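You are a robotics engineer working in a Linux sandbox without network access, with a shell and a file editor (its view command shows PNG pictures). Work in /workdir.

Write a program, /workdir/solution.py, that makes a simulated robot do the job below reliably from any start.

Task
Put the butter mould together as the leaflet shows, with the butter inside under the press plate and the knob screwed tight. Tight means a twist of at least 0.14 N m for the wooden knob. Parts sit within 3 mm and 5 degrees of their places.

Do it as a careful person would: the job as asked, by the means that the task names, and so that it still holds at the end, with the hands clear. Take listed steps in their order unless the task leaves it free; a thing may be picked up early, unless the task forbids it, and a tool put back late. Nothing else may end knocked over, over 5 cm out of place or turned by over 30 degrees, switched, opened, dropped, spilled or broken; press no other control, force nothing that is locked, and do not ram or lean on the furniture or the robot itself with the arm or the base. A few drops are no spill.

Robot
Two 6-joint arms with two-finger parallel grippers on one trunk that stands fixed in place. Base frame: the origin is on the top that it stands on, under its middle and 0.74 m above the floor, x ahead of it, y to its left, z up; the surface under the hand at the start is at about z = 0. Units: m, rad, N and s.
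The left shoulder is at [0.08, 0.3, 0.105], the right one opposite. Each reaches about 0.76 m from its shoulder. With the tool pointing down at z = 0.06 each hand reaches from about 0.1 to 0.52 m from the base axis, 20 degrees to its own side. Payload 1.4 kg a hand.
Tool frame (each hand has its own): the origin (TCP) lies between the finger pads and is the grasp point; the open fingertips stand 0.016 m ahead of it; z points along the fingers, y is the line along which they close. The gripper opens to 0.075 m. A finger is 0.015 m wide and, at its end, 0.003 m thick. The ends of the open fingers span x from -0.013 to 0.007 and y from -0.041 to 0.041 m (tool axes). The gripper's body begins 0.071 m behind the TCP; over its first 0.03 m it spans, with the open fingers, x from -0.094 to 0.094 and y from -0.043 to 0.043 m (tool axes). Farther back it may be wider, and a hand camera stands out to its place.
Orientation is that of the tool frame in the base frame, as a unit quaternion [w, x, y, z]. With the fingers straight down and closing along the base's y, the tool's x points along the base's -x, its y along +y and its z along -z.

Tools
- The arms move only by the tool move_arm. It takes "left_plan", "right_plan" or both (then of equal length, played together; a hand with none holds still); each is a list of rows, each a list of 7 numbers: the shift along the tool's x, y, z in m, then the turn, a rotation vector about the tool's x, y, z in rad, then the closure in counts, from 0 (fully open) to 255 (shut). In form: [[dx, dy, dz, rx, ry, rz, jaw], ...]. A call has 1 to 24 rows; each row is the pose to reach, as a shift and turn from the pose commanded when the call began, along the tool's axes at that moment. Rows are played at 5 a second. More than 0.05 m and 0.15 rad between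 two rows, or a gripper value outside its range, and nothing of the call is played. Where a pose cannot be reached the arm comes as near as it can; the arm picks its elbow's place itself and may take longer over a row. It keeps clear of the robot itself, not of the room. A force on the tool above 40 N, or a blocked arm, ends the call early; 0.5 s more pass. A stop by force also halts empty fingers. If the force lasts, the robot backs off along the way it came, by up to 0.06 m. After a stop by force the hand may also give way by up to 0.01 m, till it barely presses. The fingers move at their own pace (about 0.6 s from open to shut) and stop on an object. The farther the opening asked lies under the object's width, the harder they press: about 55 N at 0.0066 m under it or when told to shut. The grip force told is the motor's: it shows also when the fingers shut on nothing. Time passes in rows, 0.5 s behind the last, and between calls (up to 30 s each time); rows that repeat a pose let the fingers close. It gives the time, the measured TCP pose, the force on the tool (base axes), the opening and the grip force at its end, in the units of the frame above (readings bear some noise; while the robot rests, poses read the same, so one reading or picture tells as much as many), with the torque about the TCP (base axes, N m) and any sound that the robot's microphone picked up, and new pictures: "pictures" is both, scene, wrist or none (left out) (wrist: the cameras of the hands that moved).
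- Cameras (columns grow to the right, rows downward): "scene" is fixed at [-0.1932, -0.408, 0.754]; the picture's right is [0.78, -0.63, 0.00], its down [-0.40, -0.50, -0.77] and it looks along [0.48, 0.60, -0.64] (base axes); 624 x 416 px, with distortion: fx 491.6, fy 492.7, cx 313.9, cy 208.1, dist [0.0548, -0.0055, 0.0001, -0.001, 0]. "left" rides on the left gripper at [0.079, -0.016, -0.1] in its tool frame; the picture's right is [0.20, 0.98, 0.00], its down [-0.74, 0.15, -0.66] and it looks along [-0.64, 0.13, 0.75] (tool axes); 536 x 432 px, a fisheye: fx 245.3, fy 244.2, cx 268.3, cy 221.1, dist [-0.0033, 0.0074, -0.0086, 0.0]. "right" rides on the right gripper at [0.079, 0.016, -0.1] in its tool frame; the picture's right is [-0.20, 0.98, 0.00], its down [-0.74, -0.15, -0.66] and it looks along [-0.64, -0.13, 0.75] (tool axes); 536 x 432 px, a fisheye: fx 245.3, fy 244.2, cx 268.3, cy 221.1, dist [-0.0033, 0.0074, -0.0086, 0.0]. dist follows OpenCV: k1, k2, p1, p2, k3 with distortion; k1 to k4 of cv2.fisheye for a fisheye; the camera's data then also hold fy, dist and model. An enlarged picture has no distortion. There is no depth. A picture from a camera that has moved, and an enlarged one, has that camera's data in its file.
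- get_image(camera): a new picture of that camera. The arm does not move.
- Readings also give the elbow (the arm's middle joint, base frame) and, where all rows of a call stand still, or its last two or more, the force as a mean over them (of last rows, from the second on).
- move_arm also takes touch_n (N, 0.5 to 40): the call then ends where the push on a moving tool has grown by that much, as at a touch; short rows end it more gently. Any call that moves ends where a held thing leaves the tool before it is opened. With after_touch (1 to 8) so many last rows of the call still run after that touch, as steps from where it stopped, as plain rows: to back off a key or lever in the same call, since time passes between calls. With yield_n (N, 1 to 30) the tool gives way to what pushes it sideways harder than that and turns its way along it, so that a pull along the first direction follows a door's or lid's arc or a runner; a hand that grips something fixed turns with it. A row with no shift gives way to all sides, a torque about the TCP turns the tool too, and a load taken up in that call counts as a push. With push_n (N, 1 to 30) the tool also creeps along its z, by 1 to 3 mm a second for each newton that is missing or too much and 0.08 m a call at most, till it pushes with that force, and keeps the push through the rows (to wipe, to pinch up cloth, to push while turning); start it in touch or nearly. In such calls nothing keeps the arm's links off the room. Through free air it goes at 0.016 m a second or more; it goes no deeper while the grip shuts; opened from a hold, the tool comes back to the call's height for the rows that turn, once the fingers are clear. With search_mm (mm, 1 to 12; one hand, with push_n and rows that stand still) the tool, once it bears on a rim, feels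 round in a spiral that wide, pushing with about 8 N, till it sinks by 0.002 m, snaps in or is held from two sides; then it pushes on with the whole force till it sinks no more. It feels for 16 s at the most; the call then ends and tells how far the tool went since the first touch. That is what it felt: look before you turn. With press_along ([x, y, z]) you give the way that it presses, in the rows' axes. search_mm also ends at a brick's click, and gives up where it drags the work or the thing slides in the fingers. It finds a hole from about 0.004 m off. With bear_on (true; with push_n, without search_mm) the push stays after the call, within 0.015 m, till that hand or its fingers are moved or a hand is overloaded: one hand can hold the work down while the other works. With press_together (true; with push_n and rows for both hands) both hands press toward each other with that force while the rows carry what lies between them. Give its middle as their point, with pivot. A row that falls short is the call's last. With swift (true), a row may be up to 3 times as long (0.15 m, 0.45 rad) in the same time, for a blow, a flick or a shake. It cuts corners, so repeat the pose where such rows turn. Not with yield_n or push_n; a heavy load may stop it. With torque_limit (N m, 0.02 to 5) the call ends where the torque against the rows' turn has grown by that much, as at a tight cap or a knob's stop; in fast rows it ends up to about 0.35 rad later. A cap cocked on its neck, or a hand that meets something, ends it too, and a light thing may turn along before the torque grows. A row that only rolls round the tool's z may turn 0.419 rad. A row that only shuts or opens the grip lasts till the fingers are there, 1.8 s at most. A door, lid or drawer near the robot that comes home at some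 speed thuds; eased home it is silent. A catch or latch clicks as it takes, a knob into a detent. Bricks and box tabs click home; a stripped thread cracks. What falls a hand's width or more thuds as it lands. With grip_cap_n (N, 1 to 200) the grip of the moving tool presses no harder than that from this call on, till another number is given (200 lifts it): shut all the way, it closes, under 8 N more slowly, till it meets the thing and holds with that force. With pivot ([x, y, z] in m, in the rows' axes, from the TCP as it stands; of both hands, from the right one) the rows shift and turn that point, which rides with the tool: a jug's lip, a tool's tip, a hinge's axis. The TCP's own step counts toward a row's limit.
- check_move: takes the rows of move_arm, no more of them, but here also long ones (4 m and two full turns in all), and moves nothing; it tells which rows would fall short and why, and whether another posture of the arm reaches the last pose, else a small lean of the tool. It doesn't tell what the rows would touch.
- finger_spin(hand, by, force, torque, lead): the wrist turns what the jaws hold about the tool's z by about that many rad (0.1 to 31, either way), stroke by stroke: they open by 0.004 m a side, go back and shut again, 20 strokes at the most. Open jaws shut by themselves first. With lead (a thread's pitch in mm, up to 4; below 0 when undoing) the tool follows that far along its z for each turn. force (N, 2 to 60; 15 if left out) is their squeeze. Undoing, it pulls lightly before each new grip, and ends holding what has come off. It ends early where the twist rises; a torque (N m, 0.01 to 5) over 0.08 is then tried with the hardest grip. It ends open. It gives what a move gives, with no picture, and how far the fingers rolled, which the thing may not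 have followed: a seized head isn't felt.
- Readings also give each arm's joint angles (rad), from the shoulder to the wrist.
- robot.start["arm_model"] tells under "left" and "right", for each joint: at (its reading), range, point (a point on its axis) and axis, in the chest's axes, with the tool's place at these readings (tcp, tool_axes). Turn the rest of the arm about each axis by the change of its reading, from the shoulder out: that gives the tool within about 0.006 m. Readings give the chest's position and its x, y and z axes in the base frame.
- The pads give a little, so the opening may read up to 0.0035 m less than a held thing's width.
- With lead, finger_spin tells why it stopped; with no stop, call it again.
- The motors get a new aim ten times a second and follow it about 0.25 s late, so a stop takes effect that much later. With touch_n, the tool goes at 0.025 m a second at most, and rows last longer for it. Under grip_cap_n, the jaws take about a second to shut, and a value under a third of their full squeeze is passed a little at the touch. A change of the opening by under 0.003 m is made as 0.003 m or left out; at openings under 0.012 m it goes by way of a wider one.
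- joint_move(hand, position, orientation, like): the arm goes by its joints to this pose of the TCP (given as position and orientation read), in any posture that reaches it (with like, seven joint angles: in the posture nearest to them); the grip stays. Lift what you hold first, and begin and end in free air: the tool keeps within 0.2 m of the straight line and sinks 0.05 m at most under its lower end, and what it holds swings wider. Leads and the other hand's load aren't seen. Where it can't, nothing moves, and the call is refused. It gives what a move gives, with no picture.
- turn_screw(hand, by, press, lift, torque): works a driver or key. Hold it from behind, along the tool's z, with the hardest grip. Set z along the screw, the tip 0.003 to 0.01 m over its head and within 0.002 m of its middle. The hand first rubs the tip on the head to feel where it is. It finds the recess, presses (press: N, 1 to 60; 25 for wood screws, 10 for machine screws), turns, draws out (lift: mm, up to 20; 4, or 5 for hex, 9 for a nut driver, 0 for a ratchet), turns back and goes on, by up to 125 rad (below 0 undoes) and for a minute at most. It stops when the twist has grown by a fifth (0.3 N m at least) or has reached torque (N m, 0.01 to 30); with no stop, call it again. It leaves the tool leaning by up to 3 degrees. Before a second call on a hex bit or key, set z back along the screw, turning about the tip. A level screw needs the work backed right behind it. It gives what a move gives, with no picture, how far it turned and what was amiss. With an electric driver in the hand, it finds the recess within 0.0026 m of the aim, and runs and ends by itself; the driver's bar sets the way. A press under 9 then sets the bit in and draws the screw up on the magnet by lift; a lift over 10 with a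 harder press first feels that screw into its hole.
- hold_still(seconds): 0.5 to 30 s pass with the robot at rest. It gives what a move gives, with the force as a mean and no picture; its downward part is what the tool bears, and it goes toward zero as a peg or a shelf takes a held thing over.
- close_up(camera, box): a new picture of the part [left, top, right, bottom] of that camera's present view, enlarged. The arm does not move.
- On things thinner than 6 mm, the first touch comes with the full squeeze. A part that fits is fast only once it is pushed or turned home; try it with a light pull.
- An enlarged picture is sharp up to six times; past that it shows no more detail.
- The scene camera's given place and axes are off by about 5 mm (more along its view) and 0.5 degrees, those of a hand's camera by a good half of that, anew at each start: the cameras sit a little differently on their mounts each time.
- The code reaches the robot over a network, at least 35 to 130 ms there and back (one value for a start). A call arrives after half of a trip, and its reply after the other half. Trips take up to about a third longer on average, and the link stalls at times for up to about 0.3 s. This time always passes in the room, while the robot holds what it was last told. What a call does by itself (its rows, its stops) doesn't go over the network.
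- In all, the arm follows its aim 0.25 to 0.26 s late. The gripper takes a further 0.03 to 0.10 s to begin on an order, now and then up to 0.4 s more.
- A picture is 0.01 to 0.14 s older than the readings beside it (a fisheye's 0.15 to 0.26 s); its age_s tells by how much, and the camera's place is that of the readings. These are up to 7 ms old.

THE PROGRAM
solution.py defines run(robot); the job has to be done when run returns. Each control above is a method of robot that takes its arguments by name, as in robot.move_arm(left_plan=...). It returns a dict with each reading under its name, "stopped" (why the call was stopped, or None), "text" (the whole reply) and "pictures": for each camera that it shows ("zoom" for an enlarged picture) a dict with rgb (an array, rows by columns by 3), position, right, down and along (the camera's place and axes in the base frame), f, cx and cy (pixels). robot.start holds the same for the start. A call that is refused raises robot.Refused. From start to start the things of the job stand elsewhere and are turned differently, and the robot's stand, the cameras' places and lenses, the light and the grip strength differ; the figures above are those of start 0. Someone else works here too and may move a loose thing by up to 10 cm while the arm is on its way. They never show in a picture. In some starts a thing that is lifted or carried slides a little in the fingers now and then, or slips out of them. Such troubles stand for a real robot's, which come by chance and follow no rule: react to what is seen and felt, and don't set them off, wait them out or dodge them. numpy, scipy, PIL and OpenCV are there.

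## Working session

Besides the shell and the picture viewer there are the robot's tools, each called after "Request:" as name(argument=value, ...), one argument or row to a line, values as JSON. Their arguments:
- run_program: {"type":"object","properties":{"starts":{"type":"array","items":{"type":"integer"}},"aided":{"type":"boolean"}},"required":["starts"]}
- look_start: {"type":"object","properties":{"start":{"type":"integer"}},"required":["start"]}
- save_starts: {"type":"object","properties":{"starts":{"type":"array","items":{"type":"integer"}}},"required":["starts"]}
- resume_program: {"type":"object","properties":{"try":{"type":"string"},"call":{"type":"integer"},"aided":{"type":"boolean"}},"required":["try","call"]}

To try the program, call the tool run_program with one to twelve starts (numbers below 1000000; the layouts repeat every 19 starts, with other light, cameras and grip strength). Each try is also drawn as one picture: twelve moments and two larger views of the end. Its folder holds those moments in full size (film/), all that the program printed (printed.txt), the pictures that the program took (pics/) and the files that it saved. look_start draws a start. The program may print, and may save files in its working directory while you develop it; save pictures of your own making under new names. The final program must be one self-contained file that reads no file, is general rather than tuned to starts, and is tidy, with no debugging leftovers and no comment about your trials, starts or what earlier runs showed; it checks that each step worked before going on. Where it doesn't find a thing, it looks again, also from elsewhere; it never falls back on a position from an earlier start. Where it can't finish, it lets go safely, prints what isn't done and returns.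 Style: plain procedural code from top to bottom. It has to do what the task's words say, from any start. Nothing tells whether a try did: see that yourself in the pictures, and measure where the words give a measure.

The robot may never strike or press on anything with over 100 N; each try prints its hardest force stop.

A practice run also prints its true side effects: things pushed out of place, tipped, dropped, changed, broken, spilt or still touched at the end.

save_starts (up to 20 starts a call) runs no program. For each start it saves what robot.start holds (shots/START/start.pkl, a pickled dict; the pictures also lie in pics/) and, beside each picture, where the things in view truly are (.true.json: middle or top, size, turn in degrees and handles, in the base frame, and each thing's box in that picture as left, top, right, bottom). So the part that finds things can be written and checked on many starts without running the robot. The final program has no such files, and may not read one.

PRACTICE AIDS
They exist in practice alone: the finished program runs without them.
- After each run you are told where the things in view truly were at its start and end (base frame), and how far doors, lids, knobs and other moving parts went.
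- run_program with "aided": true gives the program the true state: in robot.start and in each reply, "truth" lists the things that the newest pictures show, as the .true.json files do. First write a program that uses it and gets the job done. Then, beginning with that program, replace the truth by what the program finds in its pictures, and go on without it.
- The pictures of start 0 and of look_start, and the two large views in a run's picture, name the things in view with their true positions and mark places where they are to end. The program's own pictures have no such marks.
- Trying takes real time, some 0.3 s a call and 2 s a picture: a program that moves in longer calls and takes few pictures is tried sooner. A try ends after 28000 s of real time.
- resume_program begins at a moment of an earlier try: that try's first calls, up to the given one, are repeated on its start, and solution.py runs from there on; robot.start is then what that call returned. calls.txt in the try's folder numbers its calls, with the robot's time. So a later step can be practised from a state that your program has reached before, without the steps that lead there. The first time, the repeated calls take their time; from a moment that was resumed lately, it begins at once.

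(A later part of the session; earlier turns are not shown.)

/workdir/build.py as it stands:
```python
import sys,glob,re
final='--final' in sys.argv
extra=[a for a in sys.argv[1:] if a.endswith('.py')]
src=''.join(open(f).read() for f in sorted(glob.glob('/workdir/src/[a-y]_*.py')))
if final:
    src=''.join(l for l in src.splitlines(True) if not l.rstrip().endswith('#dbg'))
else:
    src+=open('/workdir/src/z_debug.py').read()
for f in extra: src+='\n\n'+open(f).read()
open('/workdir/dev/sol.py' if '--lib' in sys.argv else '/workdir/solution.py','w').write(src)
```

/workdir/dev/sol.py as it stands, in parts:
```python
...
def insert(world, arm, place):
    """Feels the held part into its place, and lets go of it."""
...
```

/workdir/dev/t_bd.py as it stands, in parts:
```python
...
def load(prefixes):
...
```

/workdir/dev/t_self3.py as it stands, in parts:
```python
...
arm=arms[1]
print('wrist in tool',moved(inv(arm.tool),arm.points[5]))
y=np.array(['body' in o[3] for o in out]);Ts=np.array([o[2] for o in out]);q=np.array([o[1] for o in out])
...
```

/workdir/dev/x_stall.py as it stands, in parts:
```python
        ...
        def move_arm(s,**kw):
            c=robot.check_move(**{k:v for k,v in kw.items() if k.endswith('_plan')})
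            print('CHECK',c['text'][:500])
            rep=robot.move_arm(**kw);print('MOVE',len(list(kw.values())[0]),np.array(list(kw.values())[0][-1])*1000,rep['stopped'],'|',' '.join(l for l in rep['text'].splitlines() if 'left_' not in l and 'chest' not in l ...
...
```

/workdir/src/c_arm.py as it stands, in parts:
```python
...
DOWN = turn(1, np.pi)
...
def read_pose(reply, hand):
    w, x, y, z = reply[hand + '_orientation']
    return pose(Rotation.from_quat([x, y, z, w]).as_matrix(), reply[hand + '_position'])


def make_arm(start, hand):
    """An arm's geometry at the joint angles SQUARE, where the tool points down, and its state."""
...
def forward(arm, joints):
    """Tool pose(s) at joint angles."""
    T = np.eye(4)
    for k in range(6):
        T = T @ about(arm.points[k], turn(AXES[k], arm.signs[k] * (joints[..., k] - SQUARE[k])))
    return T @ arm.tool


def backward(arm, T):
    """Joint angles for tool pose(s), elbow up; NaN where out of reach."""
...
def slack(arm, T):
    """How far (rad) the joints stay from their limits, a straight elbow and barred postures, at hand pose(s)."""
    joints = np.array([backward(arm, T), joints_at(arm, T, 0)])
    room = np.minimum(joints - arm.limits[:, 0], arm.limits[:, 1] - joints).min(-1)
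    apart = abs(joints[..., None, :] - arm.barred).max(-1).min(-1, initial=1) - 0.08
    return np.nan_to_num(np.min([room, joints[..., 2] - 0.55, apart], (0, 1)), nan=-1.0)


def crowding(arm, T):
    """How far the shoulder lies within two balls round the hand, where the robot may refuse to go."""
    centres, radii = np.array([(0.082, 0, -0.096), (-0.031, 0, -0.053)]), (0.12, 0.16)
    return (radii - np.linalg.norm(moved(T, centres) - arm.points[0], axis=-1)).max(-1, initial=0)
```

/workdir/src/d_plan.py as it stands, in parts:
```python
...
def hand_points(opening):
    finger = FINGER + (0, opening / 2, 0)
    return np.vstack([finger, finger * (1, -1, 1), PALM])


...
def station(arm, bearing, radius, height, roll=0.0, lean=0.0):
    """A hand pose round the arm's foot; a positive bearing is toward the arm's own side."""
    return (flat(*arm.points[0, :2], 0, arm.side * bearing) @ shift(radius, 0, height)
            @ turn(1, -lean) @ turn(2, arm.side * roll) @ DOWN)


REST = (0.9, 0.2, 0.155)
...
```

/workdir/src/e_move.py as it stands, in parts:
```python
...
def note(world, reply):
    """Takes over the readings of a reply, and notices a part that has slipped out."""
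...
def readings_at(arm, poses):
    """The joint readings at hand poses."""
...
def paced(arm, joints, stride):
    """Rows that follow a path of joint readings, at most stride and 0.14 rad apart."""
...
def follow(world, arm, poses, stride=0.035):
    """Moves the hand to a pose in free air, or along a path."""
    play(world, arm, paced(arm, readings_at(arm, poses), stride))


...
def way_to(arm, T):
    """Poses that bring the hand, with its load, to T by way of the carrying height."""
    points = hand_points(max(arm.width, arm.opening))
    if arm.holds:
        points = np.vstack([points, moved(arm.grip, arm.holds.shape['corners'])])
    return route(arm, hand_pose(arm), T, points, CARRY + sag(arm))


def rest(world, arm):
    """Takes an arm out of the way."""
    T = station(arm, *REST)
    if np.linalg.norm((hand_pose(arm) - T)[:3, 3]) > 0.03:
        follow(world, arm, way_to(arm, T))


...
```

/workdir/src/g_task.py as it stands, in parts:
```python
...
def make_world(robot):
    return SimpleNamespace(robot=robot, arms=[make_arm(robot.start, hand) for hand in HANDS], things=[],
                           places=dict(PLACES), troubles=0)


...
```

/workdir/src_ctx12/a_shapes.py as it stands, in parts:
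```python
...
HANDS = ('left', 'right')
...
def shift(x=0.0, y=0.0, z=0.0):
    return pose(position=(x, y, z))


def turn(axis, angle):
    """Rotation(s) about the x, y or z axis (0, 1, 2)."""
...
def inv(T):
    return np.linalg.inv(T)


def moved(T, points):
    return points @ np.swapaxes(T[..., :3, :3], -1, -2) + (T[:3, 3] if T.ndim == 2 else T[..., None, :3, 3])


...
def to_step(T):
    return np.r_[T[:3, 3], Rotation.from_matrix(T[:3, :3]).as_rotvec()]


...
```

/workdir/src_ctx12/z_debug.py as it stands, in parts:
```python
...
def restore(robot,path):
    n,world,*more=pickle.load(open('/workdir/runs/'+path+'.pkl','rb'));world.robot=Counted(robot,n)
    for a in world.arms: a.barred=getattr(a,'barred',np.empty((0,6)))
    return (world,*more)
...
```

Request:
resume_program(
  try="079_start96",
  call=355,
)

```text
start 96: the program ran to its end; ended at 771 s after 0 calls; force stops 0; side effects: bm follower is still touched; picture: runs/081_start96/film.png
truly, at the start (base frame, m): mould base middle [0.296, 0.056, 0.011], turned -70.0 degrees; mould side middle [0.192, 0.408, 0.045], turned 111.0 degrees; mould end middle [0.397, 0.32, 0.04], turned -57.0 degrees; mould clamp middle [0.444, 0.106, 0.02], turned -3.0 degrees; mould side middle [0.248, 0.43, 0.045], turned 111.0 degrees; mould end middle [0.429, 0.27, 0.04], turned -57.0 degrees; mould clamp middle [0.109, -0.09, 0.02], turned -102.0 degrees; butter block middle [0.469, -0.092, 0.029], turned -87.0 degrees; press plate middle [0.289, -0.313, 0.016], turned 14.0 degrees; wooden knob middle [0.471, -0.313, 0.019], turned -165.0 degrees; side holder middle [0.22, 0.419, 0.012], turned -69.0 degrees; butter dish middle [0.469, -0.092, 0.005], turned -87.0 degrees; end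 holder middle [0.413, 0.295, 0.012], turned -57.0 degrees; leaflet middle [0.651, 0.055, 0.133], turned -94.0 degrees; scrubbing brush middle [0.71, 0.573, 0.042], turned -96.0 degrees
truly, at the end (base frame, m): mould base middle [0.296, 0.056, 0.011], turned -70.0 degrees; mould side middle [0.329, 0.069, 0.047], turned 110.0 degrees; mould end middle [0.319, -0.006, 0.052], turned -70.0 degrees; mould clamp middle [0.267, 0.137, 0.072], turned 110.0 degrees; mould side middle [0.263, 0.045, 0.047], turned -70.0 degrees; mould end middle [0.274, 0.119, 0.052], turned -70.0 degrees; mould clamp middle [0.325, -0.023, 0.072], turned 110.0 degrees; butter block middle [0.296, 0.055, 0.047], turned -70.0 degrees; press plate middle [0.182, -0.118, 0.03], turned -4.0 degrees; wooden knob middle [0.471, -0.313, 0.019], turned -165.0 degrees; butter dish middle [0.469, -0.092, 0.005], turned -87.0 degrees
clock: 771.1
left_position: [0.1474, -0.1361, 0.036]
left_orientation: [0.05, 0.922, -0.021, 0.383]
left_wrist_force: [0.9, 1.6, 1.3]
left_ft_torque: [-0.03, 0.28, -0.16]
left_width: 0.0534
left_finger_force: 54.1
left_joint angles: [1.716, 0.719, 0.0, 1.534, 0.88, 2.363, -1.477]
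left_elbow: [0.032, 0.108, 0.3041]
right_position: [0.1843, -0.467, 0.1469]
right_orientation: [0.032, 0.441, 0.897, 0.012]
right_wrist_force: [0.2, -0.7, 0.4]
right_ft_torque: [-0.03, 0.02, -0.02]
right_width: 0.0733
right_finger_force: 0.0
right_joint angles: [-0.963, -0.113, 0.0, 1.84, 1.372, 1.517, -0.047]
right_elbow: [0.054, -0.2922, 0.367]
left joints allow a turn about the tool's z of: [0.524, 0.0]
chest position: [-0.0001, 0.0001, 0.1052]
chest axes: [[1.0, 0.0, 0.0], [0.0, 1.0, 0.0], [0.0, 0.0, 1.0]]
['stopped', 'text', 'clock', 'left_position', 'left_orientation', 'left_wrist_force', 'left_ft_torque', 'left_width', 'left_finger_force', 'left_joint angles', 'left_elbow', 'right_position', 'right_orientation', 'right_wrist_force', 'right_ft_torque', 'right_width', 'right_finger_force', 'right_joint angles', 'right_elbow', "left joints allow a turn about the tool's z of", 'chest position', 'chest axes', 'pictures', 'arm_model']
```

```bash
cd /workdir && cat > dev/x_probe.py <<'E'
def run(robot):
    s=robot.start
    print([l for l in s['text'].splitlines() if 'left' in l or 'meet' in l or 'stop' in l], s['stopped'])
    world=make_world(robot);arm=world.arms[0]
    print(arm.points, np.degrees(arm.limits), np.degrees(arm.joints))
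    for k in range(6):
        for d in (-0.1,-0.03,0.03,0.1):
            q=arm.joints.copy();q[k]+=d
            rows=[[*map(float,to_step(inv(arm.aim)@forward(arm,q))),0]]
            print(k,d,robot.check_move(left_plan=rows)['text'][:170].replace('\n',' '))
E
python3 build.py dev/x_probe.py
```

```text
(no output)
```

Request:
resume_program(
  try="079_start96",
  call=358,
)

```text
start 96: the program crashed; ended at 776 s after 0 calls; force stops 0; side effects: none; picture: runs/082_start96/film.png
truly, at the start (base frame, m): mould base middle [0.296, 0.056, 0.011], turned -70.0 degrees; mould side middle [0.192, 0.408, 0.045], turned 111.0 degrees; mould end middle [0.397, 0.32, 0.04], turned -57.0 degrees; mould clamp middle [0.444, 0.106, 0.02], turned -3.0 degrees; mould side middle [0.248, 0.43, 0.045], turned 111.0 degrees; mould end middle [0.429, 0.27, 0.04], turned -57.0 degrees; mould clamp middle [0.109, -0.09, 0.02], turned -102.0 degrees; butter block middle [0.469, -0.092, 0.029], turned -87.0 degrees; press plate middle [0.289, -0.313, 0.016], turned 14.0 degrees; wooden knob middle [0.471, -0.313, 0.019], turned -165.0 degrees; side holder middle [0.22, 0.419, 0.012], turned -69.0 degrees; butter dish middle [0.469, -0.092, 0.005], turned -87.0 degrees; end holder middle [0.413, 0.295, 0.012], turned -57.0 degrees; leaflet middle [0.651, 0.055, 0.133], turned -94.0 degrees; scrubbing brush middle [0.71, 0.573, 0.042], turned -96.0 degrees
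truly, at the end (base frame, m): mould base middle [0.296, 0.056, 0.011], turned -70.0 degrees; mould side middle [0.329, 0.069, 0.047], turned 110.0 degrees; mould end middle [0.319, -0.006, 0.052], turned -70.0 degrees; mould clamp middle [0.267, 0.137, 0.072], turned 110.0 degrees; mould side middle [0.263, 0.045, 0.047], turned -70.0 degrees; mould end middle [0.274, 0.119, 0.052], turned -70.0 degrees; mould clamp middle [0.325, -0.023, 0.072], turned 110.0 degrees; butter block middle [0.296, 0.055, 0.047], turned -70.0 degrees; press plate middle [0.181, -0.118, 0.016], turned -4.0 degrees; wooden knob middle [0.471, -0.313, 0.019], turned -165.0 degrees; butter dish middle [0.469, -0.092, 0.005], turned -87.0 degrees
['left_position: [0.1468, -0.1346, 0.038]', 'left_orientation: [0.051, 0.918, -0.024, 0.393]', 'left_wrist_force: [1.0, 2.0, 4.4]', 'left_ft_torque: [-0.05, 0.44, -0.19]', 'left_width: 0.0672', 'left_finger_force: 0.1', 'left_joint angles: [1.721, 0.717, 0.0, 1.545, 0.876, 2.386, -1.475]', 'left_elbow: [0.031, 0.109, 0.3041]', "left hand out of reach, approached as far as the arm can: row 2 (row 2: the arm would meet the robot's body; short by 0.007 m and 0.0 rad)", "left joints allow a turn about the tool's z of: [0.524, 0.0]"] None
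Traceback (most recent call last):
  File "solution.py", line 2037, in run
    world=make_world(robot);arm=world.arms[0]
  File "solution.py", line 1948, in make_world
    return SimpleNamespace(robot=robot, arms=[make_arm(robot.start, hand) for hand in HANDS], things=[],
                                              ~~~~~~~~^^^^^^^^^^^^^^^^^^^
  File "solution.py", line 592, in make_arm
    given_mount = inv(tool) @ camera_pose(start['pictures'][hand])
                                          ~~~~~~~~~~~~~~~~~^^^^^^
KeyError: 'left'
```

```bash
cd /workdir && cat > dev/x_probe.py <<'E'
def run(robot):
    s=dict(robot.start)
    s['pictures']={h:robot.get_image(camera=h)['pictures'][h] for h in HANDS}
    world=SimpleNamespace(robot=robot,arms=[make_arm(s,h) for h in HANDS],things=[],troubles=0);arm=world.arms[0]
    print(arm.points*1e3, np.degrees(arm.limits), np.degrees(arm.joints))
    for k in range(6):
        for d in (-0.1,-0.03,0.03,0.1):
            q=arm.joints.copy();q[k]+=d
            rows=[[*map(float,to_step(inv(arm.aim)@forward(arm,q))),0]]
            print(k,d,robot.check_move(left_plan=rows)['text'][:150].replace('\n',' '))
    def go(poses):
        rows=[[*map(float,to_step(T)),0] for T in inv(arm.aim)@poses[:24]]
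        r=robot.move_arm(left_plan=rows);note(world,r);arm.aim=read_pose(r,'left')
        print(len(rows),r['clock'],r['stopped'],[l for l in r['text'].splitlines() if 'meet' in l],np.degrees(arm.joints),arm.aim[:3,3]*1e3)
    P=paced(arm,readings_at(arm,way_to(arm,station(arm,*REST))),0.035)
    print(np.degrees(backward(arm,P))[:8])
    go(P)
E
python3 build.py dev/x_probe.py
```

```text
(no output)
```

Request:
resume_program(
  try="079_start96",
  call=358,
)

```text
start 96: the program crashed; ended at 779 s after 26 calls; force stops 0; side effects: none; picture: runs/083_start96/film.png
truly, at the start (base frame, m): mould base middle [0.296, 0.056, 0.011], turned -70.0 degrees; mould side middle [0.192, 0.408, 0.045], turned 111.0 degrees; mould end middle [0.397, 0.32, 0.04], turned -57.0 degrees; mould clamp middle [0.444, 0.106, 0.02], turned -3.0 degrees; mould side middle [0.248, 0.43, 0.045], turned 111.0 degrees; mould end middle [0.429, 0.27, 0.04], turned -57.0 degrees; mould clamp middle [0.109, -0.09, 0.02], turned -102.0 degrees; butter block middle [0.469, -0.092, 0.029], turned -87.0 degrees; press plate middle [0.289, -0.313, 0.016], turned 14.0 degrees; wooden knob middle [0.471, -0.313, 0.019], turned -165.0 degrees; side holder middle [0.22, 0.419, 0.012], turned -69.0 degrees; butter dish middle [0.469, -0.092, 0.005], turned -87.0 degrees; end holder middle [0.413, 0.295, 0.012], turned -57.0 degrees; leaflet middle [0.651, 0.055, 0.133], turned -94.0 degrees; scrubbing brush middle [0.71, 0.573, 0.042], turned -96.0 degrees
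truly, at the end (base frame, m): mould base middle [0.296, 0.056, 0.011], turned -70.0 degrees; mould side middle [0.329, 0.069, 0.047], turned 110.0 degrees; mould end middle [0.319, -0.006, 0.052], turned -70.0 degrees; mould clamp middle [0.267, 0.137, 0.072], turned 110.0 degrees; mould side middle [0.263, 0.045, 0.047], turned -70.0 degrees; mould end middle [0.274, 0.119, 0.052], turned -70.0 degrees; mould clamp middle [0.325, -0.023, 0.072], turned 110.0 degrees; butter block middle [0.296, 0.055, 0.047], turned -70.0 degrees; press plate middle [0.181, -0.118, 0.016], turned -4.0 degrees; wooden knob middle [0.471, -0.313, 0.019], turned -165.0 degrees; butter dish middle [0.469, -0.092, 0.005], turned -87.0 degrees
 rad; no clear posture reaches the last pose 
2 0.1 left hand would fall short: row 1 (row 1: the arm would meet the robot's body; short by 0.051 m and 0.105 rad; no clear posture reaches the last pose 
3 -0.1 left hand would fall short: row 1 (row 1: the arm would meet the robot's body; short by 0.008 m and 0.017 rad; no clear posture reaches the last pose 
3 -0.03 every row is in reach
3 0.03 left hand would fall short: row 1 (row 1: the arm would meet the robot's body; short by 0.022 m and 0.035 rad; no clear posture reaches the last pose 
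3 0.1 left hand would fall short: row 1 (row 1: the arm would meet the robot's body; short by 0.073 m and 0.105 rad; another posture of the arm reaches the 
4 -0.1 left hand would fall short: row 1 (row 1: the arm would meet the robot's body; short by 0.041 m and 0.105 rad; no clear posture reaches the last pose 
4 -0.03 left hand would fall short: row 1 (row 1: the arm would meet the robot's body; short by 0.012 m and 0.035 rad; no clear posture reaches the last pose 
4 0.03 every row is in reach
4 0.1 every row is in reach
5 -0.1 left hand would fall short: row 1 (row 1: the arm would meet the robot's body; short by 0.047 m and 0.07 rad; no clear posture reaches the last pose f
5 -0.03 every row is in reach
5 0.03 left hand would fall short: row 1 (row 1: the arm would meet the robot's body; short by 0.023 m and 0.035 rad; no clear posture reaches the last pose 
5 0.1 left hand would fall short: row 1 (row 1: the arm would meet the robot's body; short by 0.075 m and 0.105 rad; another posture of the arm reaches the 
Traceback (most recent call last):
  File "solution.py", line 2048, in run
    P=paced(arm,readings_at(arm,way_to(arm,station(arm,*REST))),0.035)
                                ~~~~~~^^^^^^^^^^^^^^^^^^^^^^^^
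  File "solution.py", line 1135, in way_to
    return route(arm, hand_pose(arm), T, points, CARRY + sag(arm))
  File "solution.py", line 848, in route
    stops = [A, first, *(lifted(arm, T, height, points) for T in between(arm, first, last, 0.5)[:-1]), last, B]
                                                                 ~~~~~~~^^^^^^^^^^^^^^^^^^^^^^^
  File "solution.py", line 841, in between
    raise Trouble('the way is out of reach')
<run_path>.Trouble: the way is out of reach
```

```bash
cd /workdir && ls runs/080_start96/*.pkl | grep -v k0 | tr '\n' ' '; cat > dev/x_probe.py <<'E'
def run(robot):
    world,=restore(robot,'080_start96/plate1');world.robot=robot
    note(world,robot.start)
    for a in world.arms: a.aim=read_pose(robot.start,a.hand)
    arm=world.arms[0]
    out=open('probe.txt','w',buffering=1)
    print(arm.points*1e3, np.degrees(arm.limits), np.degrees(arm.joints),np.degrees(arm.offsets),file=out)
    for k in range(6):
        for d in (-0.1,-0.03,0.03,0.1):
            q=arm.joints.copy();q[k]+=d
            rows=[[*map(float,to_step(inv(arm.aim)@forward(arm,q))),0]]
            print(k,d,robot.check_move(left_plan=rows)['text'][:110].replace('\n',' '),file=out)
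    def go(poses):
        rows=[[*map(float,to_step(T)),0] for T in inv(arm.aim)@poses[:24]]
        r=robot.move_arm(left_plan=rows);note(world,r);arm.aim=read_pose(r,'left')
        print(len(rows),r['clock'],r['stopped'],[l for l in r['text'].splitlines() if 'meet' in l],np.degrees(arm.joints),arm.aim[:3,3]*1e3,file=out)
    P=paced(arm,readings_at(arm,way_to(arm,station(arm,*REST))),0.035)
    print(np.degrees(backward(arm,P))[:8],file=out)
    go(P)
E
python3 build.py dev/x_probe.py
```

```text
runs/080_start96/butter1.pkl runs/080_start96/clamp1.pkl runs/080_start96/clamp2.pkl runs/080_start96/end1.pkl runs/080_start96/end2.pkl runs/080_start96/knob1.pkl runs/080_start96/plate1.pkl runs/080_start96/side1.pkl runs/080_start96/side2.pkl runs/080_start96/survey.pkl runs/080_start96/trouble292.pkl runs/080_start96/trouble318.pkl 
```

Request:
resume_program(
  try="079_start96",
  call=358,
)

```text
start 96: the program ran to its end; ended at 780 s after 25 calls; force stops 0; side effects: none; picture: runs/084_start96/film.png
truly, at the start (base frame, m): mould base middle [0.296, 0.056, 0.011], turned -70.0 degrees; mould side middle [0.192, 0.408, 0.045], turned 111.0 degrees; mould end middle [0.397, 0.32, 0.04], turned -57.0 degrees; mould clamp middle [0.444, 0.106, 0.02], turned -3.0 degrees; mould side middle [0.248, 0.43, 0.045], turned 111.0 degrees; mould end middle [0.429, 0.27, 0.04], turned -57.0 degrees; mould clamp middle [0.109, -0.09, 0.02], turned -102.0 degrees; butter block middle [0.469, -0.092, 0.029], turned -87.0 degrees; press plate middle [0.289, -0.313, 0.016], turned 14.0 degrees; wooden knob middle [0.471, -0.313, 0.019], turned -165.0 degrees; side holder middle [0.22, 0.419, 0.012], turned -69.0 degrees; butter dish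 middle [0.469, -0.092, 0.005], turned -87.0 degrees; end holder middle [0.413, 0.295, 0.012], turned -57.0 degrees; leaflet middle [0.651, 0.055, 0.133], turned -94.0 degrees; scrubbing brush middle [0.71, 0.573, 0.042], turned -96.0 degrees
truly, at the end (base frame, m): mould base middle [0.296, 0.056, 0.011], turned -70.0 degrees; mould side middle [0.329, 0.069, 0.047], turned 110.0 degrees; mould end middle [0.319, -0.006, 0.052], turned -70.0 degrees; mould clamp middle [0.267, 0.137, 0.072], turned 110.0 degrees; mould side middle [0.263, 0.045, 0.047], turned -70.0 degrees; mould end middle [0.274, 0.119, 0.052], turned -70.0 degrees; mould clamp middle [0.325, -0.023, 0.072], turned 110.0 degrees; butter block middle [0.296, 0.055, 0.047], turned -70.0 degrees; press plate middle [0.181, -0.118, 0.016], turned -4.0 degrees; wooden knob middle [0.471, -0.313, 0.019], turned -165.0 degrees; butter dish middle [0.469, -0.092, 0.005], turned -87.0 degrees
```

```bash
cd /workdir && cat runs/084_start96/probe.txt
```

```text
[[ 59.9 300.1  64.3]
 [ 79.9 300.1 105.2]
 [ 80.  300.1 369.2]
 [324.9 300.1 429.3]
 [324.9 300.1 355.3]
 [324.9 300.1 355.3]] [[-148.  173.]
 [ -88.  118.]
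 [   2.  175.]
 [ -88.   88.]
 [   2.  178.]
 [-118.  118.]] [ 98.6  41.   88.6  50.  136.8 -84.6] [ 0.7  0.2 -0.4  5.6  0.8  1.3]
0 -0.1 every row is in reach
0 -0.03 every row is in reach
0 0.03 left hand would fall short: row 1 (row 1: the arm would meet the robot's body; short by 0.012 m and 0.035 rad;
0 0.1 left hand would fall short: row 1 (row 1: the arm would meet the robot's body; short by 0.043 m and 0.105 rad;
1 -0.1 left hand would fall short: row 1 (row 1: the arm would meet the robot's body; short by 0.041 m and 0.105 rad;
1 -0.03 left hand would fall short: row 1 (row 1: the arm would meet the robot's body; short by 0.012 m and 0.035 rad;
1 0.03 every row is in reach
1 0.1 left hand would fall short: row 1 (row 1: the arm would meet the robot's body; short by 0.005 m and 0.017 rad;
2 -0.1 left hand would fall short: row 1 (row 1: the arm would meet the robot's body; short by 0.035 m and 0.105 rad;
2 -0.03 left hand would fall short: row 1 (row 1: the arm would meet the robot's body; short by 0.011 m and 0.035 rad;
2 0.03 every row is in reach
2 0.1 every row is in reach
3 -0.1 left hand would fall short: row 1 (row 1: the arm would meet the robot's body; short by 0.016 m and 0.105 rad;
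3 -0.03 left hand would fall short: row 1 (row 1: the arm would meet the robot's body; short by 0.005 m and 0.035 rad;
3 0.03 every row is in reach
3 0.1 every row is in reach
4 -0.1 every row is in reach
4 -0.03 every row is in reach
4 0.03 every row is in reach
4 0.1 left hand would fall short: row 1 (row 1: the arm would meet the robot's body; short by 0.015 m and 0.087 rad;
5 -0.1 every row is in reach
5 -0.03 every row is in reach
5 0.03 every row is in reach
5 0.1 left hand would fall short: row 1 (row 1: the arm would meet the robot's body; short by 0.003 m and 0.07 rad; 
[[ 98.6  39.8  86.4  53.5 136.8 -84.6]
 [ 98.6  38.5  84.1  57.  136.8 -84.6]
 [ 98.6  37.3  81.8  60.5 136.8 -84.6]
 [ 98.6  36.1  79.5  64.1 136.8 -84.6]
 [ 95.2  33.6  78.3  67.7 135.6 -82.5]
 [ 91.7  32.4  79.3  67.8 134.5 -80.4]
 [ 88.3  31.1  80.4  67.9 133.4 -78.3]
 [ 84.8  29.9  81.5  68.  132.3 -76.2]]
24 780.4 None ["left hand out of reach, approached as far as the arm can: row 1 (row 1: the arm would meet the robot's body; short by 0.018 m and 0.0 rad)"] [ 98.5  40.8  89.   49.5 136.8 -85. ] [ 147.3 -134.9   38. ]
```

```bash
cd /workdir && cat > dev/x_self2.py <<'E'
def run(robot):
    world=make_world(robot);rng=np.random.default_rng(2);out=[]
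    t0=time.time()
    for arm in world.arms: rest(world,arm)
    for arm in world.arms:
        follow(world,arm,way_to(arm,station(arm,-0.7,0.3,0.14)))
        n=0
        while n<900:
            T=shift(rng.uniform(0.07,0.3),-arm.side*rng.uniform(-0.2,0.3),rng.uniform(0.01,0.2))
            lean=rng.uniform(0,1.1);d=rng.uniform(0,2*np.pi)
            T=T@turn(2,d)@turn(1,lean)@turn(2,rng.uniform(0,2*np.pi))@DOWN
            if slack(arm,T)<0.03: continue
            q=backward(arm,T)
            if moved(T,hand_points(0.03))[:,2].min()<-0.002 or crowding(arm,T)>0: continue
            path=forward(arm,np.linspace(arm.joints,q,7)[1:])
            rows=[[*map(float,to_step(P)),0] for P in inv(arm.aim)@path]
            try: c=robot.check_move(**{arm.hand+'_plan':rows})
            except robot.Refused as e: n+=1;continue
            out.append((arm.hand,q,T,c['text']));n+=1
        rest(world,arm)
    pickle.dump((out,world.arms),open('self.pkl','wb'))
    print(sum('meet' in o[3] for o in out),len(out),time.time()-t0, list(c.keys()))
E
python3 build.py dev/x_self2.py
```

```text
(no output)
```

Request:
run_program(
  starts=[96],
  aided=true,
)

```text
start 96: the program ran to its end; ended at 236 s after 1806 calls; force stops 0; side effects: none; picture: runs/085_start96/film.png
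truly, at the start (base frame, m): mould base middle [0.296, 0.056, 0.011], turned -70.0 degrees; mould side middle [0.192, 0.408, 0.045], turned 111.0 degrees; mould end middle [0.397, 0.32, 0.04], turned -57.0 degrees; mould clamp middle [0.444, 0.106, 0.02], turned -3.0 degrees; mould side middle [0.248, 0.43, 0.045], turned 111.0 degrees; mould end middle [0.429, 0.27, 0.04], turned -57.0 degrees; mould clamp middle [0.109, -0.09, 0.02], turned -102.0 degrees; butter block middle [0.469, -0.092, 0.029], turned -87.0 degrees; press plate middle [0.289, -0.313, 0.016], turned 14.0 degrees; wooden knob middle [0.471, -0.313, 0.019], turned -165.0 degrees; side holder middle [0.22, 0.419, 0.012], turned -69.0 degrees; butter dish middle [0.469, -0.092, 0.005], turned -87.0 degrees; end holder middle [0.413, 0.295, 0.012], turned -57.0 degrees; leaflet middle [0.651, 0.055, 0.133], turned -94.0 degrees; scrubbing brush middle [0.71, 0.573, 0.042], turned -96.0 degrees
truly, at the end (base frame, m): mould base middle [0.296, 0.056, 0.011], turned -70.0 degrees; mould side middle [0.192, 0.408, 0.045], turned 111.0 degrees; mould end middle [0.397, 0.32, 0.04], turned -57.0 degrees; mould clamp middle [0.444, 0.106, 0.02], turned -3.0 degrees; mould side middle [0.248, 0.43, 0.045], turned 111.0 degrees; mould end middle [0.429, 0.27, 0.04], turned -57.0 degrees; mould clamp middle [0.109, -0.09, 0.02], turned -102.0 degrees; butter block middle [0.469, -0.092, 0.029], turned -87.0 degrees; press plate middle [0.289, -0.313, 0.016], turned 14.0 degrees; wooden knob middle [0.471, -0.313, 0.019], turned -165.0 degrees; side holder middle [0.22, 0.419, 0.012], turned -69.0 degrees; end holder middle [0.413, 0.295, 0.012], turned -57.0 degrees
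141 1800 214.06829190254211 ['stopped', 'text', 'every row is in reach', 'truth', 'pictures']
```

```bash
cd /workdir && python3 build.py --lib && cat > dev/t_self4.py <<'E'
import sys;sys.path.insert(0,'/workdir/dev')
from sol import *
import re,collections
out,arms=pickle.load(open('/workdir/runs/085_start96/self.pkl','rb'))
print(collections.Counter(re.sub(r'[\d.]+','#',o[3])[25:110] for o in out if 'meet' in o[3]).most_common(8))
y=np.array(['meet' in o[3] for o in out]);Ts=np.array([o[2] for o in out]);q=np.array([o[1] for o in out])
side=np.array([arms[HANDS.index(o[0])].side for o in out])
W=np.array([moved(o[2]@inv(arms[HANDS.index(o[0])].tool),arms[HANDS.index(o[0])].points[5]) for o in out])
sw=np.degrees(q[:,0])*side
print('swing bins')
for a in range(40,120,5):
    m=(sw>=a)&(sw<a+5);print(a,m.sum(),(y&m).sum())
print('wrist x bins')
for a in np.arange(-0.06,0.16,0.02):
    m=(W[:,0]>=a)&(W[:,0]<a+.02);print('%.2f'%a,m.sum(),(y&m).sum())
for k in np.nonzero(y&(sw<88))[0]:
    print('%.0f'%sw[k],Ts[k,:3,3]*(1e3,1e3*side[k],1e3),W[k]*(1e3,1e3*side[k],1e3),'cam',moved(Ts[k],np.array([.09,0,-.1]))*(1e3,1e3*side[k],1e3),out[k][3][28:110])
E
python3 dev/t_self4.py
```

```text
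[("rt: row # (row #: the arm would meet the robot's body; short by # m and # rad; no cle", 42), ("t: row # (row #: the arm would meet the robot's body; short by # m and # rad; no clea", 38), ('rt: row # (row #: the arm would meet the other arm; short by # m and # rad; no clear ', 23), ("t: row #, # (row #: the arm would meet the robot's body; short by # m and # rad; no c", 11), ('t: row # (row #: the arm would meet the other arm; short by # m and # rad; no clear p', 10), ("rt: row #, # (row #: the arm would meet the robot's body; short by # m and # rad; no ", 10), ('t: row #, # (row #: the arm would meet the other arm; short by # m and # rad; no clea', 3), ("t: row #, # (row #: the arm would meet the robot's body; short by # m and # rad; anot", 2)]
swing bins
40 44 0
45 51 1
50 53 0
55 88 1
60 68 0
65 85 0
70 87 1
75 75 6
80 68 6
85 54 10
90 47 9
95 25 7
100 22 13
105 10 7
110 3 1
115 0 0
wrist x bins
-0.06 11 8
-0.04 20 15
-0.02 19 13
0.00 43 17
0.02 45 18
0.04 80 16
0.06 77 13
0.08 103 11
0.10 133 16
0.12 110 3
0.14 143 2
83 [  92.5 -196.1   44.8] [111.7 -99.  185.6] cam [  -5.7 -119.4   95.5] row 6 (row 6: the arm would meet the robot's body; short by 0.036 m and 0.087 rad;
88 [  90.2 -232.6   95.5] [  76.2 -144.7  242.7] cam [ -19. -237.  174.] row 6 (row 6: the arm would meet the other arm; short by 0.009 m and 0.035 rad; no
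47 [104.3 166.9  28.6] [208.2 141.4 163.3] cam [221.4 231.1  44.7] row 6 (row 6: the arm would meet the robot's body; short by 0.017 m and 0.14 rad; 
87 [ 89.5 -29.2  42. ] [  81.4 -110.3  193.5] cam [114.1  31.4 159.5] row 6 (row 6: the arm would meet the robot's body; short by 0.006 m and 0.017 rad;
79 [ 202.1 -269.7   43.7] [ 145.2 -159.8  163.1] cam [  89.  -198.1   30.2] row 6 (row 6: the arm would meet the robot's body; short by 0.031 m and 0.087 rad;
81 [ 123.  -281.5   32.2] [ 132.9 -148.5  141. ] cam [  22.2 -244.8  113.4] row 6 (row 6: the arm would meet the robot's body; short by 0.014 m and 0.052 rad;
76 [  85.8 -257.9   77.3] [ 169.2 -154.2  186.4] cam [ 219.9 -247.2   81.1] row 6 (row 6: the arm would meet the other arm; short by 0.046 m and 0.279 rad; no
60 [ 80.1 159.5  57.2] [151.2 145.  213.2] cam [  8.8 137.1 169.1] row 6 (row 6: the arm would meet the robot's body; short by 0.02 m and 0.07 rad; n
83 [ 100.2 -206.8   42.7] [ 119.5 -186.5  212.4] cam [ 220.3 -201.6  103.2] row 6 (row 6: the arm would meet the robot's body; short by 0.024 m and 0.122 rad;
77 [144.3 -19.8  24.9] [128.2   3.4 194.6] cam [29.8 19.8 83.5] row 6 (row 6: the arm would meet the robot's body; short by 0.012 m and 0.035 rad;
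78 [130.5 -25.2  21.3] [115.   45.5 177.4] cam [22.3 44.5 60.3] row 6 (row 6: the arm would meet the robot's body; short by 0.018 m and 0.07 rad; 
85 [ 198.2 -190.9   89.7] [ 103.6 -204.2  232.8] cam [121.5 -91.  137. ] row 6 (row 6: the arm would meet the other arm; short by 0.013 m and 0.035 rad; no
84 [  70.5 -231.1   74.8] [ 101.7 -133.3  212.9] cam [  18.  -108.3   91.7] row 6 (row 6: the arm would meet the robot's body; short by 0.01 m and 0.017 rad; 
80 [ 75.5 -27.8 100.7] [105.1  54.3 249. ] cam [-22.6  14.4 182.6] row 6 (row 6: the arm would meet the robot's body; short by 0.021 m and 0.087 rad;
85 [ 215.3 -247.7   40.3] [ 102.4 -147.   122.1] cam [ 248.9 -167.2  142.7] row 6 (row 6: the arm would meet the other arm; short by 0.017 m and 0.087 rad; no
86 [ 123.7 -227.1  139.9] [  92.4 -148.1  289.5] cam [  66.2 -105.8  148.7] row 6 (row 6: the arm would meet the other arm; short by 0.004 m and 0.0 rad; no c
74 [112.4 -25.6  39.8] [114.2 109.7 146.1] cam [  6.3  11.7 113.8] row 6 (row 6: the arm would meet the robot's body; short by 0.019 m and 0.14 rad; 
83 [ 276.3 -123.8   68.7] [ 115.6 -169.6  109.5] cam [ 232.9 -135.6  195.5] row 6 (row 6: the arm would meet the other arm; short by 0.004 m and 0.017 rad; no
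79 [ 81.1 -94.3  26.3] [109.6  33.8 137.7] cam [194.4 -21.8  28. ] row 6 (row 6: the arm would meet the robot's body; short by 0.036 m and 0.244 rad;
-97 [ 88.3 -25.6  44.3] [ 20.1  -5.1 201.3] cam [161.9  -1.5 154.3]  row 5, 6 (row 5: the arm would meet the robot's body; short by 0.009 m and 0.07 r
-82 [  98.  -290.8   27.9] [ 128.2 -184.8  160.5] cam [   3.  -252.6  115.1]  row 6 (row 6: the arm would meet the other arm; short by 0.038 m and 0.105 rad; n
-85 [ 71.1 -65.4  37.1] [ 85.3  28.4 181.1] cam [133.5  53.7  41.9]  row 6 (row 6: the arm would meet the robot's body; short by 0.021 m and 0.105 rad
-88 [ 101.5 -294.2   74.3] [  78.9 -197.3  215.1] cam [ 106.5 -159.8   73.1]  row 6 (row 6: the arm would meet the other arm; short by 0.084 m and 0.192 rad; n
-91 [ 96.5 -37.5  69.9] [ 54.1  13.7 229. ] cam [-27.8   0.6 104.6]  row 5, 6 (row 5: the arm would meet the robot's body; short by 0.013 m and 0.052 
-101 [ 142.3 -129.6   64.7] [ -18.4 -121.4  126.4] cam [ 101.7 -196.3  174.2]  row 6 (row 6: the arm would meet the robot's body; short by 0.014 m and 0.105 rad
-103 [ 113.9 -120.4   38.1] [-26.  -78.6 129.8] cam [ 102.6 -143.   170.3]  row 6 (row 6: the arm would meet the robot's body; short by 0.045 m and 0.297 rad
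-93 [ 119.6 -220.9   34. ] [  37.8 -142.3  163.8] cam [ 179.6 -134.   117.4]  row 6 (row 6: the arm would meet the robot's body; short by 0.011 m and 0.052 rad
-91 [140.5 -16.6  40.7] [ 56.8 -45.1 188.6] cam [200.2 -13.4 161.2]  row 6 (row 6: the arm would meet the robot's body; short by 0.019 m and 0.157 rad
-85 [ 113.7 -243.7   93. ] [  97.5 -160.   242.8] cam [ 183.8 -133.1  123.8]  row 6 (row 6: the arm would meet the other arm; short by 0.006 m and 0.017 rad; n
-121 [ 76.8  43.  137.8] [-48.3 122.4 225.8] cam [ 89.9 166.4 189.9]  row 5, 6 (row 5: the arm would meet the robot's body; short by 0.017 m and 0.14 r
-101 [ 78.3 -62.9  92.4] [ -4.  -24.9 239. ] cam [102.2  48.6 163.8]  row 6 (row 6: the arm would meet the robot's body; short by 0.006 m and 0.035 rad
-85 [ 180.9 -237.1   66.8] [  98.  -163.2  198.7] cam [ 242.  -160.5  159. ]  row 6 (row 6: the arm would meet the other arm; short by 0.01 m and 0.052 rad; no
-93 [  70.7 -247.   137.6] [  39.5 -132.4  262.6] cam [ -53.1 -214.   178.4]  row 6 (row 6: the arm would meet the other arm; short by 0.026 m and 0.087 rad; n
-91 [131.9  38.   54.1] [ 57.1  37.2 209.4] cam [-0.6 23.2 72.2]  row 5, 6 (row 5: the arm would meet the robot's body; short by 0.007 m and 0.052 
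-106 [89.3 -7.  65.7] [  7.1 111.8 159.8] cam [152.6  91.1 132.6]  row 5, 6 (row 5: the arm would meet the robot's body; short by 0.029 m and 0.244 
-87 [ 103.3 -290.6   55.8] [  85.2 -192.2  196.2] cam [ 206.6 -231.   118.1]  row 6 (row 6: the arm would meet the other arm; short by 0.075 m and 0.314 rad; n
-88 [ 82.3 -28.1  35.7] [ 69.9 -70.8 202.3] cam [ 62.5  61.9 133.8]  row 6 (row 6: the arm would meet the robot's body; short by 0.01 m and 0.035 rad;
-84 [ 119.5 -233.6   19.2] [ 108.6 -184.5  184.1] cam [  22.8 -152.6   66. ]  row 6 (row 6: the arm would meet the robot's body; short by 0.035 m and 0.052 rad
-73 [ 101.9 -243.8   45.7] [ 193.5 -140.2  148.7] cam [  59.7 -204.3  167.2]  row 6 (row 6: the arm would meet the robot's body; short by 0.02 m and 0.07 rad; 
-99 [137.6  82.1  63.4] [ 24.8  77.5 193.8] cam [100.2 191.2 132.7]  row 6 (row 6: the arm would meet the robot's body; short by 0.004 m and 0.035 rad
-84 [ 185.7 -261.    32.2] [ 117.4 -217.9  184.4] cam [ 144.7 -136.4   62.2]  row 6 (row 6: the arm would meet the other arm; short by 0.029 m and 0.052 rad; n
-87 [  90.7 -223.6  127.7] [  89.  -179.5  294.4] cam [ 65.8 -98.6 170.8]  row 6 (row 6: the arm would meet the other arm; short by 0.039 m and 0.07 rad; no
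-95 [  86.3 -192.5   28.4] [  25.  -102.9  162.3] cam [ 158.2 -100.1   94.7]  row 6 (row 6: the arm would meet the robot's body; short by 0.021 m and 0.105 rad
-83 [ 219.1 -246.6   81.8] [ 115.3 -177.8  201. ] cam [ 230.4 -119.8  125.4]  row 6 (row 6: the arm would meet the other arm; short by 0.004 m and 0.017 rad; n
-86 [ 76.  -34.3  58.3] [ 78.8   3.9 226.4] cam [142.5  71.1 109. ]  row 6 (row 6: the arm would meet the robot's body; short by 0.015 m and 0.087 rad
-97 [  79.7 -199.2   35.2] [   0.6 -151.1  180.6] cam [ 145.6 -164.7  147.3]  row 6 (row 6: the arm would meet the robot's body; short by 0.048 m and 0.227 rad
-112 [ 73.6  29.5 183. ] [-45.9  37.6 306.9] cam [ 88.1 102.6 295. ]  row 5, 6 (row 5: the arm would meet the robot's body; short by 0.004 m and 0.035 
-84 [ 271.9 -208.1   83.9] [ 110.8 -208.7  145.2] cam [ 241.2 -178.1  211.4]  row 6 (row 6: the arm would meet the other arm; short by 0.015 m and 0.07 rad; no
-87 [ 219.3 -223.1   28.7] [  80.6 -145.7   95.9] cam [ 224.1 -104.2   91.6]  row 6 (row 6: the arm would meet the robot's body; short by 0.02 m and 0.087 rad;
-92 [ 163.7 -227.6  144.7] [  45.5 -196.1  266.2] cam [  38.2 -187.9  117.1]  row 6 (row 6: the arm would meet the other arm; short by 0.066 m and 0.209 rad; n
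-95 [111.4 -15.2  31. ] [ 30.4 -23.8 183. ] cam [172.7 -50.  145.6]  row 6 (row 6: the arm would meet the robot's body; short by 0.034 m and 0.314 rad
-98 [174.2 -14.2 124.6] [ 12.5 -20.6 184. ] cam [136.1 -92.8 226.9]  row 6 (row 6: the arm would meet the robot's body; short by 0.009 m and 0.105 rad
-85 [ 103.5 -200.9   44. ] [ 105.1 -191.4  216.1] cam [116.2 -85.3 111.5]  row 6 (row 6: the arm would meet the robot's body; short by 0.037 m and 0.087 rad
-101 [ 86.8 -25.8 122. ] [ -0.7 -15.8 270.2] cam [136.2  31.3 233.3]  row 6 (row 6: the arm would meet the robot's body; short by 0.033 m and 0.227 rad
-108 [  80.3 -103.2   25.6] [ -71.5 -116.6  106.1] cam [16.2  1.6 80.2]  row 6 (row 6: the arm would meet the robot's body; short by 0.06 m and 0.244 rad;
-100 [  98.9 -286.4   39. ] [ -26.4 -206.9  126.7] cam [ 120.9 -182.3  121.4]  row 5, 6 (row 5: the arm would meet the robot's body; short by 0.061 m and 0.209 
-84 [ 216.6 -250.3   57.3] [ 110.5 -221.5  190.2] cam [ 108.4 -170.7   49.7]  row 6 (row 6: the arm would meet the other arm; short by 0.011 m and 0.017 rad; n
-86 [ 135.9 -130.1   19.4] [  94.7 -174.8  180.7] cam [209.1 -95.3 126.7]  row 6 (row 6: the arm would meet the robot's body; short by 0.006 m and 0.035 rad
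-76 [ 103.4 -284.9   36. ] [ 168.2 -139.7  102.7] cam [  29.5 -195.3  103.9]  row 6 (row 6: the arm would meet the other arm; short by 0.013 m and 0.052 rad; n
-104 [ 106.8 -109.8   44.5] [-27.  -55.4 138.7] cam [113.5 -88.8 177.2]  row 6 (row 6: the arm would meet the robot's body; short by 0.058 m and 0.367 rad
-94 [ 142.  -165.6   44.1] [  27.1 -185.7  171. ] cam [137.6 -86.8 153. ]  row 6 (row 6: the arm would meet the robot's body; short by 0.055 m and 0.227 rad
-91 [ 192.  -258.    35.3] [  53.2 -220.8  130.7] cam [ 192.4 -258.4  169.9]  row 6 (row 6: the arm would meet the other arm; short by 0.08 m and 0.384 rad; no
-102 [77.8  9.  82.3] [ -8.7 -28.6 226.6] cam [-33.3  74.3 121. ]  row 6 (row 6: the arm would meet the robot's body; short by 0.015 m and 0.07 rad;
-96 [ 94.3 -95.3  25.3] [ 21.5 -56.2 176.6] cam [ 150.6 -124.1  144. ]  row 6 (row 6: the arm would meet the robot's body; short by 0.034 m and 0.244 rad
-93 [ 141.3 -243.4   39.1] [  31.5 -181.1  156.4] cam [  77.8 -125.6   25.7]  row 6 (row 6: the arm would meet the other arm; short by 0.066 m and 0.157 rad; n
-88 [ 193.5 -253.6   59.8] [  79.6 -201.7  178.4] cam [ 222.9 -242.3  190.6]  row 6 (row 6: the arm would meet the other arm; short by 0.05 m and 0.244 rad; no
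-97 [  73.8 -136.   151.8] [ 19.9 -40.7 285.1] cam [ -2.2 -25.8 138. ]  row 6 (row 6: the arm would meet the robot's body; short by 0.028 m and 0.07 rad;
-97 [  80.3 -118.3   26.6] [   4.1 -148.6  178.1] cam [132.2 -79.5 144.5]  row 6 (row 6: the arm would meet the robot's body; short by 0.013 m and 0.07 rad;
-100 [ 114.8 -211.1   88.9] [ -21.9 -180.1  189.2] cam [ 102.9 -258.3  214.3]  row 6 (row 6: the arm would meet the robot's body; short by 0.023 m and 0.14 rad;
-112 [110.7  99.7 132.5] [-24.2  87.8 239.2] cam [107.8 156.2 254.5]  row 6 (row 6: the arm would meet the robot's body; short by 0.019 m and 0.297 rad
-74 [ 131.3 -282.7   96.4] [ 197.  -192.8  227.9] cam [ 224.3 -186.8   81.1]  row 6 (row 6: the arm would meet the other arm; short by 0.013 m and 0.052 rad; n
-101 [71.2 73.3 31.4] [ 10.8  36.5 188.7] cam [144.7  85.2 143.5]  row 5, 6 (row 5: the arm would meet the robot's body; short by 0.027 m and 0.244 
-86 [  89.8 -284.7   84.4] [  98.3 -213.8  241.3] cam [  -9.  -210.2  137.4]  row 6 (row 6: the arm would meet the other arm; short by 0.067 m and 0.105 rad; n
-94 [120.5 -67.5  16.7] [ 37.9 -43.2 166. ] cam [ -8.9 -31.8  24.5]  row 5, 6 (row 5: the arm would meet the robot's body; short by 0.023 m and 0.087 
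-95 [134.6  -9.7  44.9] [ 33.6 -29.7 183.1] cam [139.   71.5 152.1]  row 6 (row 6: the arm would meet the robot's body; short by 0.008 m and 0.052 rad
-86 [115.1  -2.9  58.7] [ 81.3 -19.3 227. ] cam [181.2  64.8 154.3]  row 6 (row 6: the arm would meet the robot's body; short by 0.003 m and 0.017 rad
-96 [ 80.4 -31.2  37.6] [ 26.9 -16.4 200.8] cam [45.5 86.  93.6]  row 6 (row 6: the arm would meet the robot's body; short by 0.029 m and 0.087 rad
-109 [120.    5.8 113.5] [-39.8   4.3 178.1] cam [ 86.6  65.3 229.4]  row 6 (row 6: the arm would meet the robot's body; short by 0.043 m and 0.367 rad
-110 [ 71.1 -38.1  88. ] [-74.5 -74.9 172.6] cam [ 35.   22.2 202.7]  row 6 (row 6: the arm would meet the robot's body; short by 0.048 m and 0.279 rad
-96 [  92.5 -213.9  185.1] [  11.9 -158.2  326.9] cam [ 89.4 -84.6 222.4]  row 6 (row 6: the arm would meet the other arm; short by 0.004 m and 0.017 rad; n
-89 [  90.8 -145.2   31.3] [ 68.3 -92.7 194. ] cam [ 35.6 -26.9  63.9]  row 6 (row 6: the arm would meet the robot's body; short by 0.029 m and 0.052 rad
-93 [  87.9 -263.   140. ] [  40.1 -140.3  251.2] cam [  95.8 -131.5  112.8]  row 6 (row 6: the arm would meet the other arm; short by 0.028 m and 0.07 rad; no
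-101 [109.4  26.   62.7] [ 12.9  68.5 199.1] cam [ 90.6 152.9 103.3]  row 6 (row 6: the arm would meet the robot's body; short by 0.017 m and 0.105 rad
-88 [  96.1 -101.3   78.4] [ 69.7 -20.6 228.4] cam [13.9  4.4 92. ]  row 6 (row 6: the arm would meet the robot's body; short by 0.038 m and 0.105 rad
-92 [  77.  -298.5  107.4] [  45.8 -196.4  242.8] cam [ 161.8 -285.2  211.1]  row 5, 6 (row 5: the arm would meet the other arm; short by 0.008 m and 0.035 rad
-95 [ 135.7 -232.5   43. ] [  15.1 -198.3  161.4] cam [ 151.9 -257.1  174.3]  row 6 (row 6: the arm would meet the other arm; short by 0.094 m and 0.506 rad; n
-106 [  95.8 -100.4   47.9] [ -56.  -112.1  128.8] cam [ 79.4 -73.  178.6]  row 6 (row 6: the arm would meet the robot's body; short by 0.019 m and 0.105 rad
-104 [118.7  56.6  31.2] [ -3.   44.3 152.7] cam [  8.3 133.4  33.3]  row 6 (row 6: the arm would meet the robot's body; short by 0.019 m and 0.175 rad
-97 [91.5 52.1 31.3] [ 22.5  -7.9 177.5] cam [-38.3  67.1  63.4]  row 6 (row 6: the arm would meet the robot's body; short by 0.014 m and 0.07 rad;
-74 [  74.2 -226.7   72. ] [ 191.2 -162.6  181.2] cam [ 206.7 -230.4   48.9]  row 6 (row 6: the arm would meet the other arm; short by 0.028 m and 0.175 rad; n
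-99 [152.1 -61.3  36.3] [  5.8 -38.3 124.5] cam [142.6  18.4 144.2]  row 6 (row 6: the arm would meet the robot's body; short by 0.02 m and 0.14 rad; 
-105 [ 87.8 -19.   61.4] [-15.6  24.6 192.4] cam [ 42.4 106.1  81.4]  row 6 (row 6: the arm would meet the robot's body; short by 0.032 m and 0.14 rad;
-117 [106.3 118.2 101.2] [-47.3  86.5 173. ] cam [ 35.7 210.8 168.7]  row 5, 6 (row 5: the arm would meet the robot's body; short by 0.01 m and 0.157 r
-77 [ 154.4 -277.1   73.1] [ 177.5 -197.   224.1] cam [ 274.7 -262.7  131.5]  row 6 (row 6: the arm would meet the other arm; short by 0.008 m and 0.035 rad; n
-113 [110.5  34.7  71. ] [-20.5 113.4 150.7] cam [126.7 117.3 175.9]  row 5, 6 (row 5: the arm would meet the robot's body; short by 0.012 m and 0.122 
-92 [105.6  66.1  30.6] [ 51.1 -15.  172.6] cam [128.5 111.6 155.1]  row 6 (row 6: the arm would meet the robot's body; short by 0.026 m and 0.192 rad
```

```bash
cd /workdir && cat > dev/t_self4.py <<'E'
import sys;sys.path.insert(0,'/workdir/dev')
from sol import *
from scipy.optimize import minimize
np.set_printoptions(precision=3)
out,arms=pickle.load(open('/workdir/runs/085_start96/self.pkl','rb'))
y=np.array(['meet' in o[3] for o in out]);Ts=np.array([o[2] for o in out]);q=np.array([o[1] for o in out])
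A=[arms[HANDS.index(o[0])] for o in out]
side=np.array([a.side for a in A])
print('wrist in tool',moved(inv(arms[0].tool),arms[0].points[5]))
balls=np.array([(0.082, 0, -0.096), (-0.031, 0, -0.053),(-0.044,0,-0.17)])
P=moved(Ts,balls)[...,:2]*np.c_[side*0+1,side][:,None]
def D(x):
    x=x/10
    dm=np.linalg.norm(P-(x[0],0),axis=-1)-x[1:4]
    do=np.linalg.norm(P-(0.06,-0.3),axis=-1)-x[4:7]
    return np.minimum(dm.min(1),do.min(1))
f=lambda x:np.minimum(np.logaddexp(0,np.where(y,1,-1)*D(x)/.006)*np.where(y,3,1),10+np.log1p(abs(D(x))*100)).sum()
r=minimize(f,np.array([0,.8,1,.8,1.3,1.3,1.3]),method='Powell');print(r.fun,r.x/10)
for name,x in (('fit',r.x),('plain',np.array([0,.8,1.1,1.1,1.4,1.6,1.6])),('same',np.array([0,1.2,1.6,1.2,1.2,1.6,1.2]))):
    d=D(x);print(name,[(m,int((y&(d>m)).sum()),int((~y&(d<m)).sum())) for m in (-.02,-.01,0,.01,.02,.03)],y.sum(),(~y).sum())
E
python3 dev/t_self4.py
```

```text
wrist in tool [-0.044  0.    -0.166]
409.84546105719284 [-0.118  0.124  0.198  0.147 -1.166  0.129  0.139]
fit [(-0.02, 64, 14), (-0.01, 44, 32), (0, 31, 67), (0.01, 16, 113), (0.02, 7, 162), (0.03, 4, 242)] 141 1659
plain [(-0.02, 13, 185), (-0.01, 6, 256), (0, 4, 331), (0.01, 2, 408), (0.02, 2, 494), (0.03, 2, 565)] 141 1659
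same [(-0.02, 11, 372), (-0.01, 4, 457), (0, 3, 565), (0.01, 3, 656), (0.02, 1, 742), (0.03, 1, 833)] 141 1659
```

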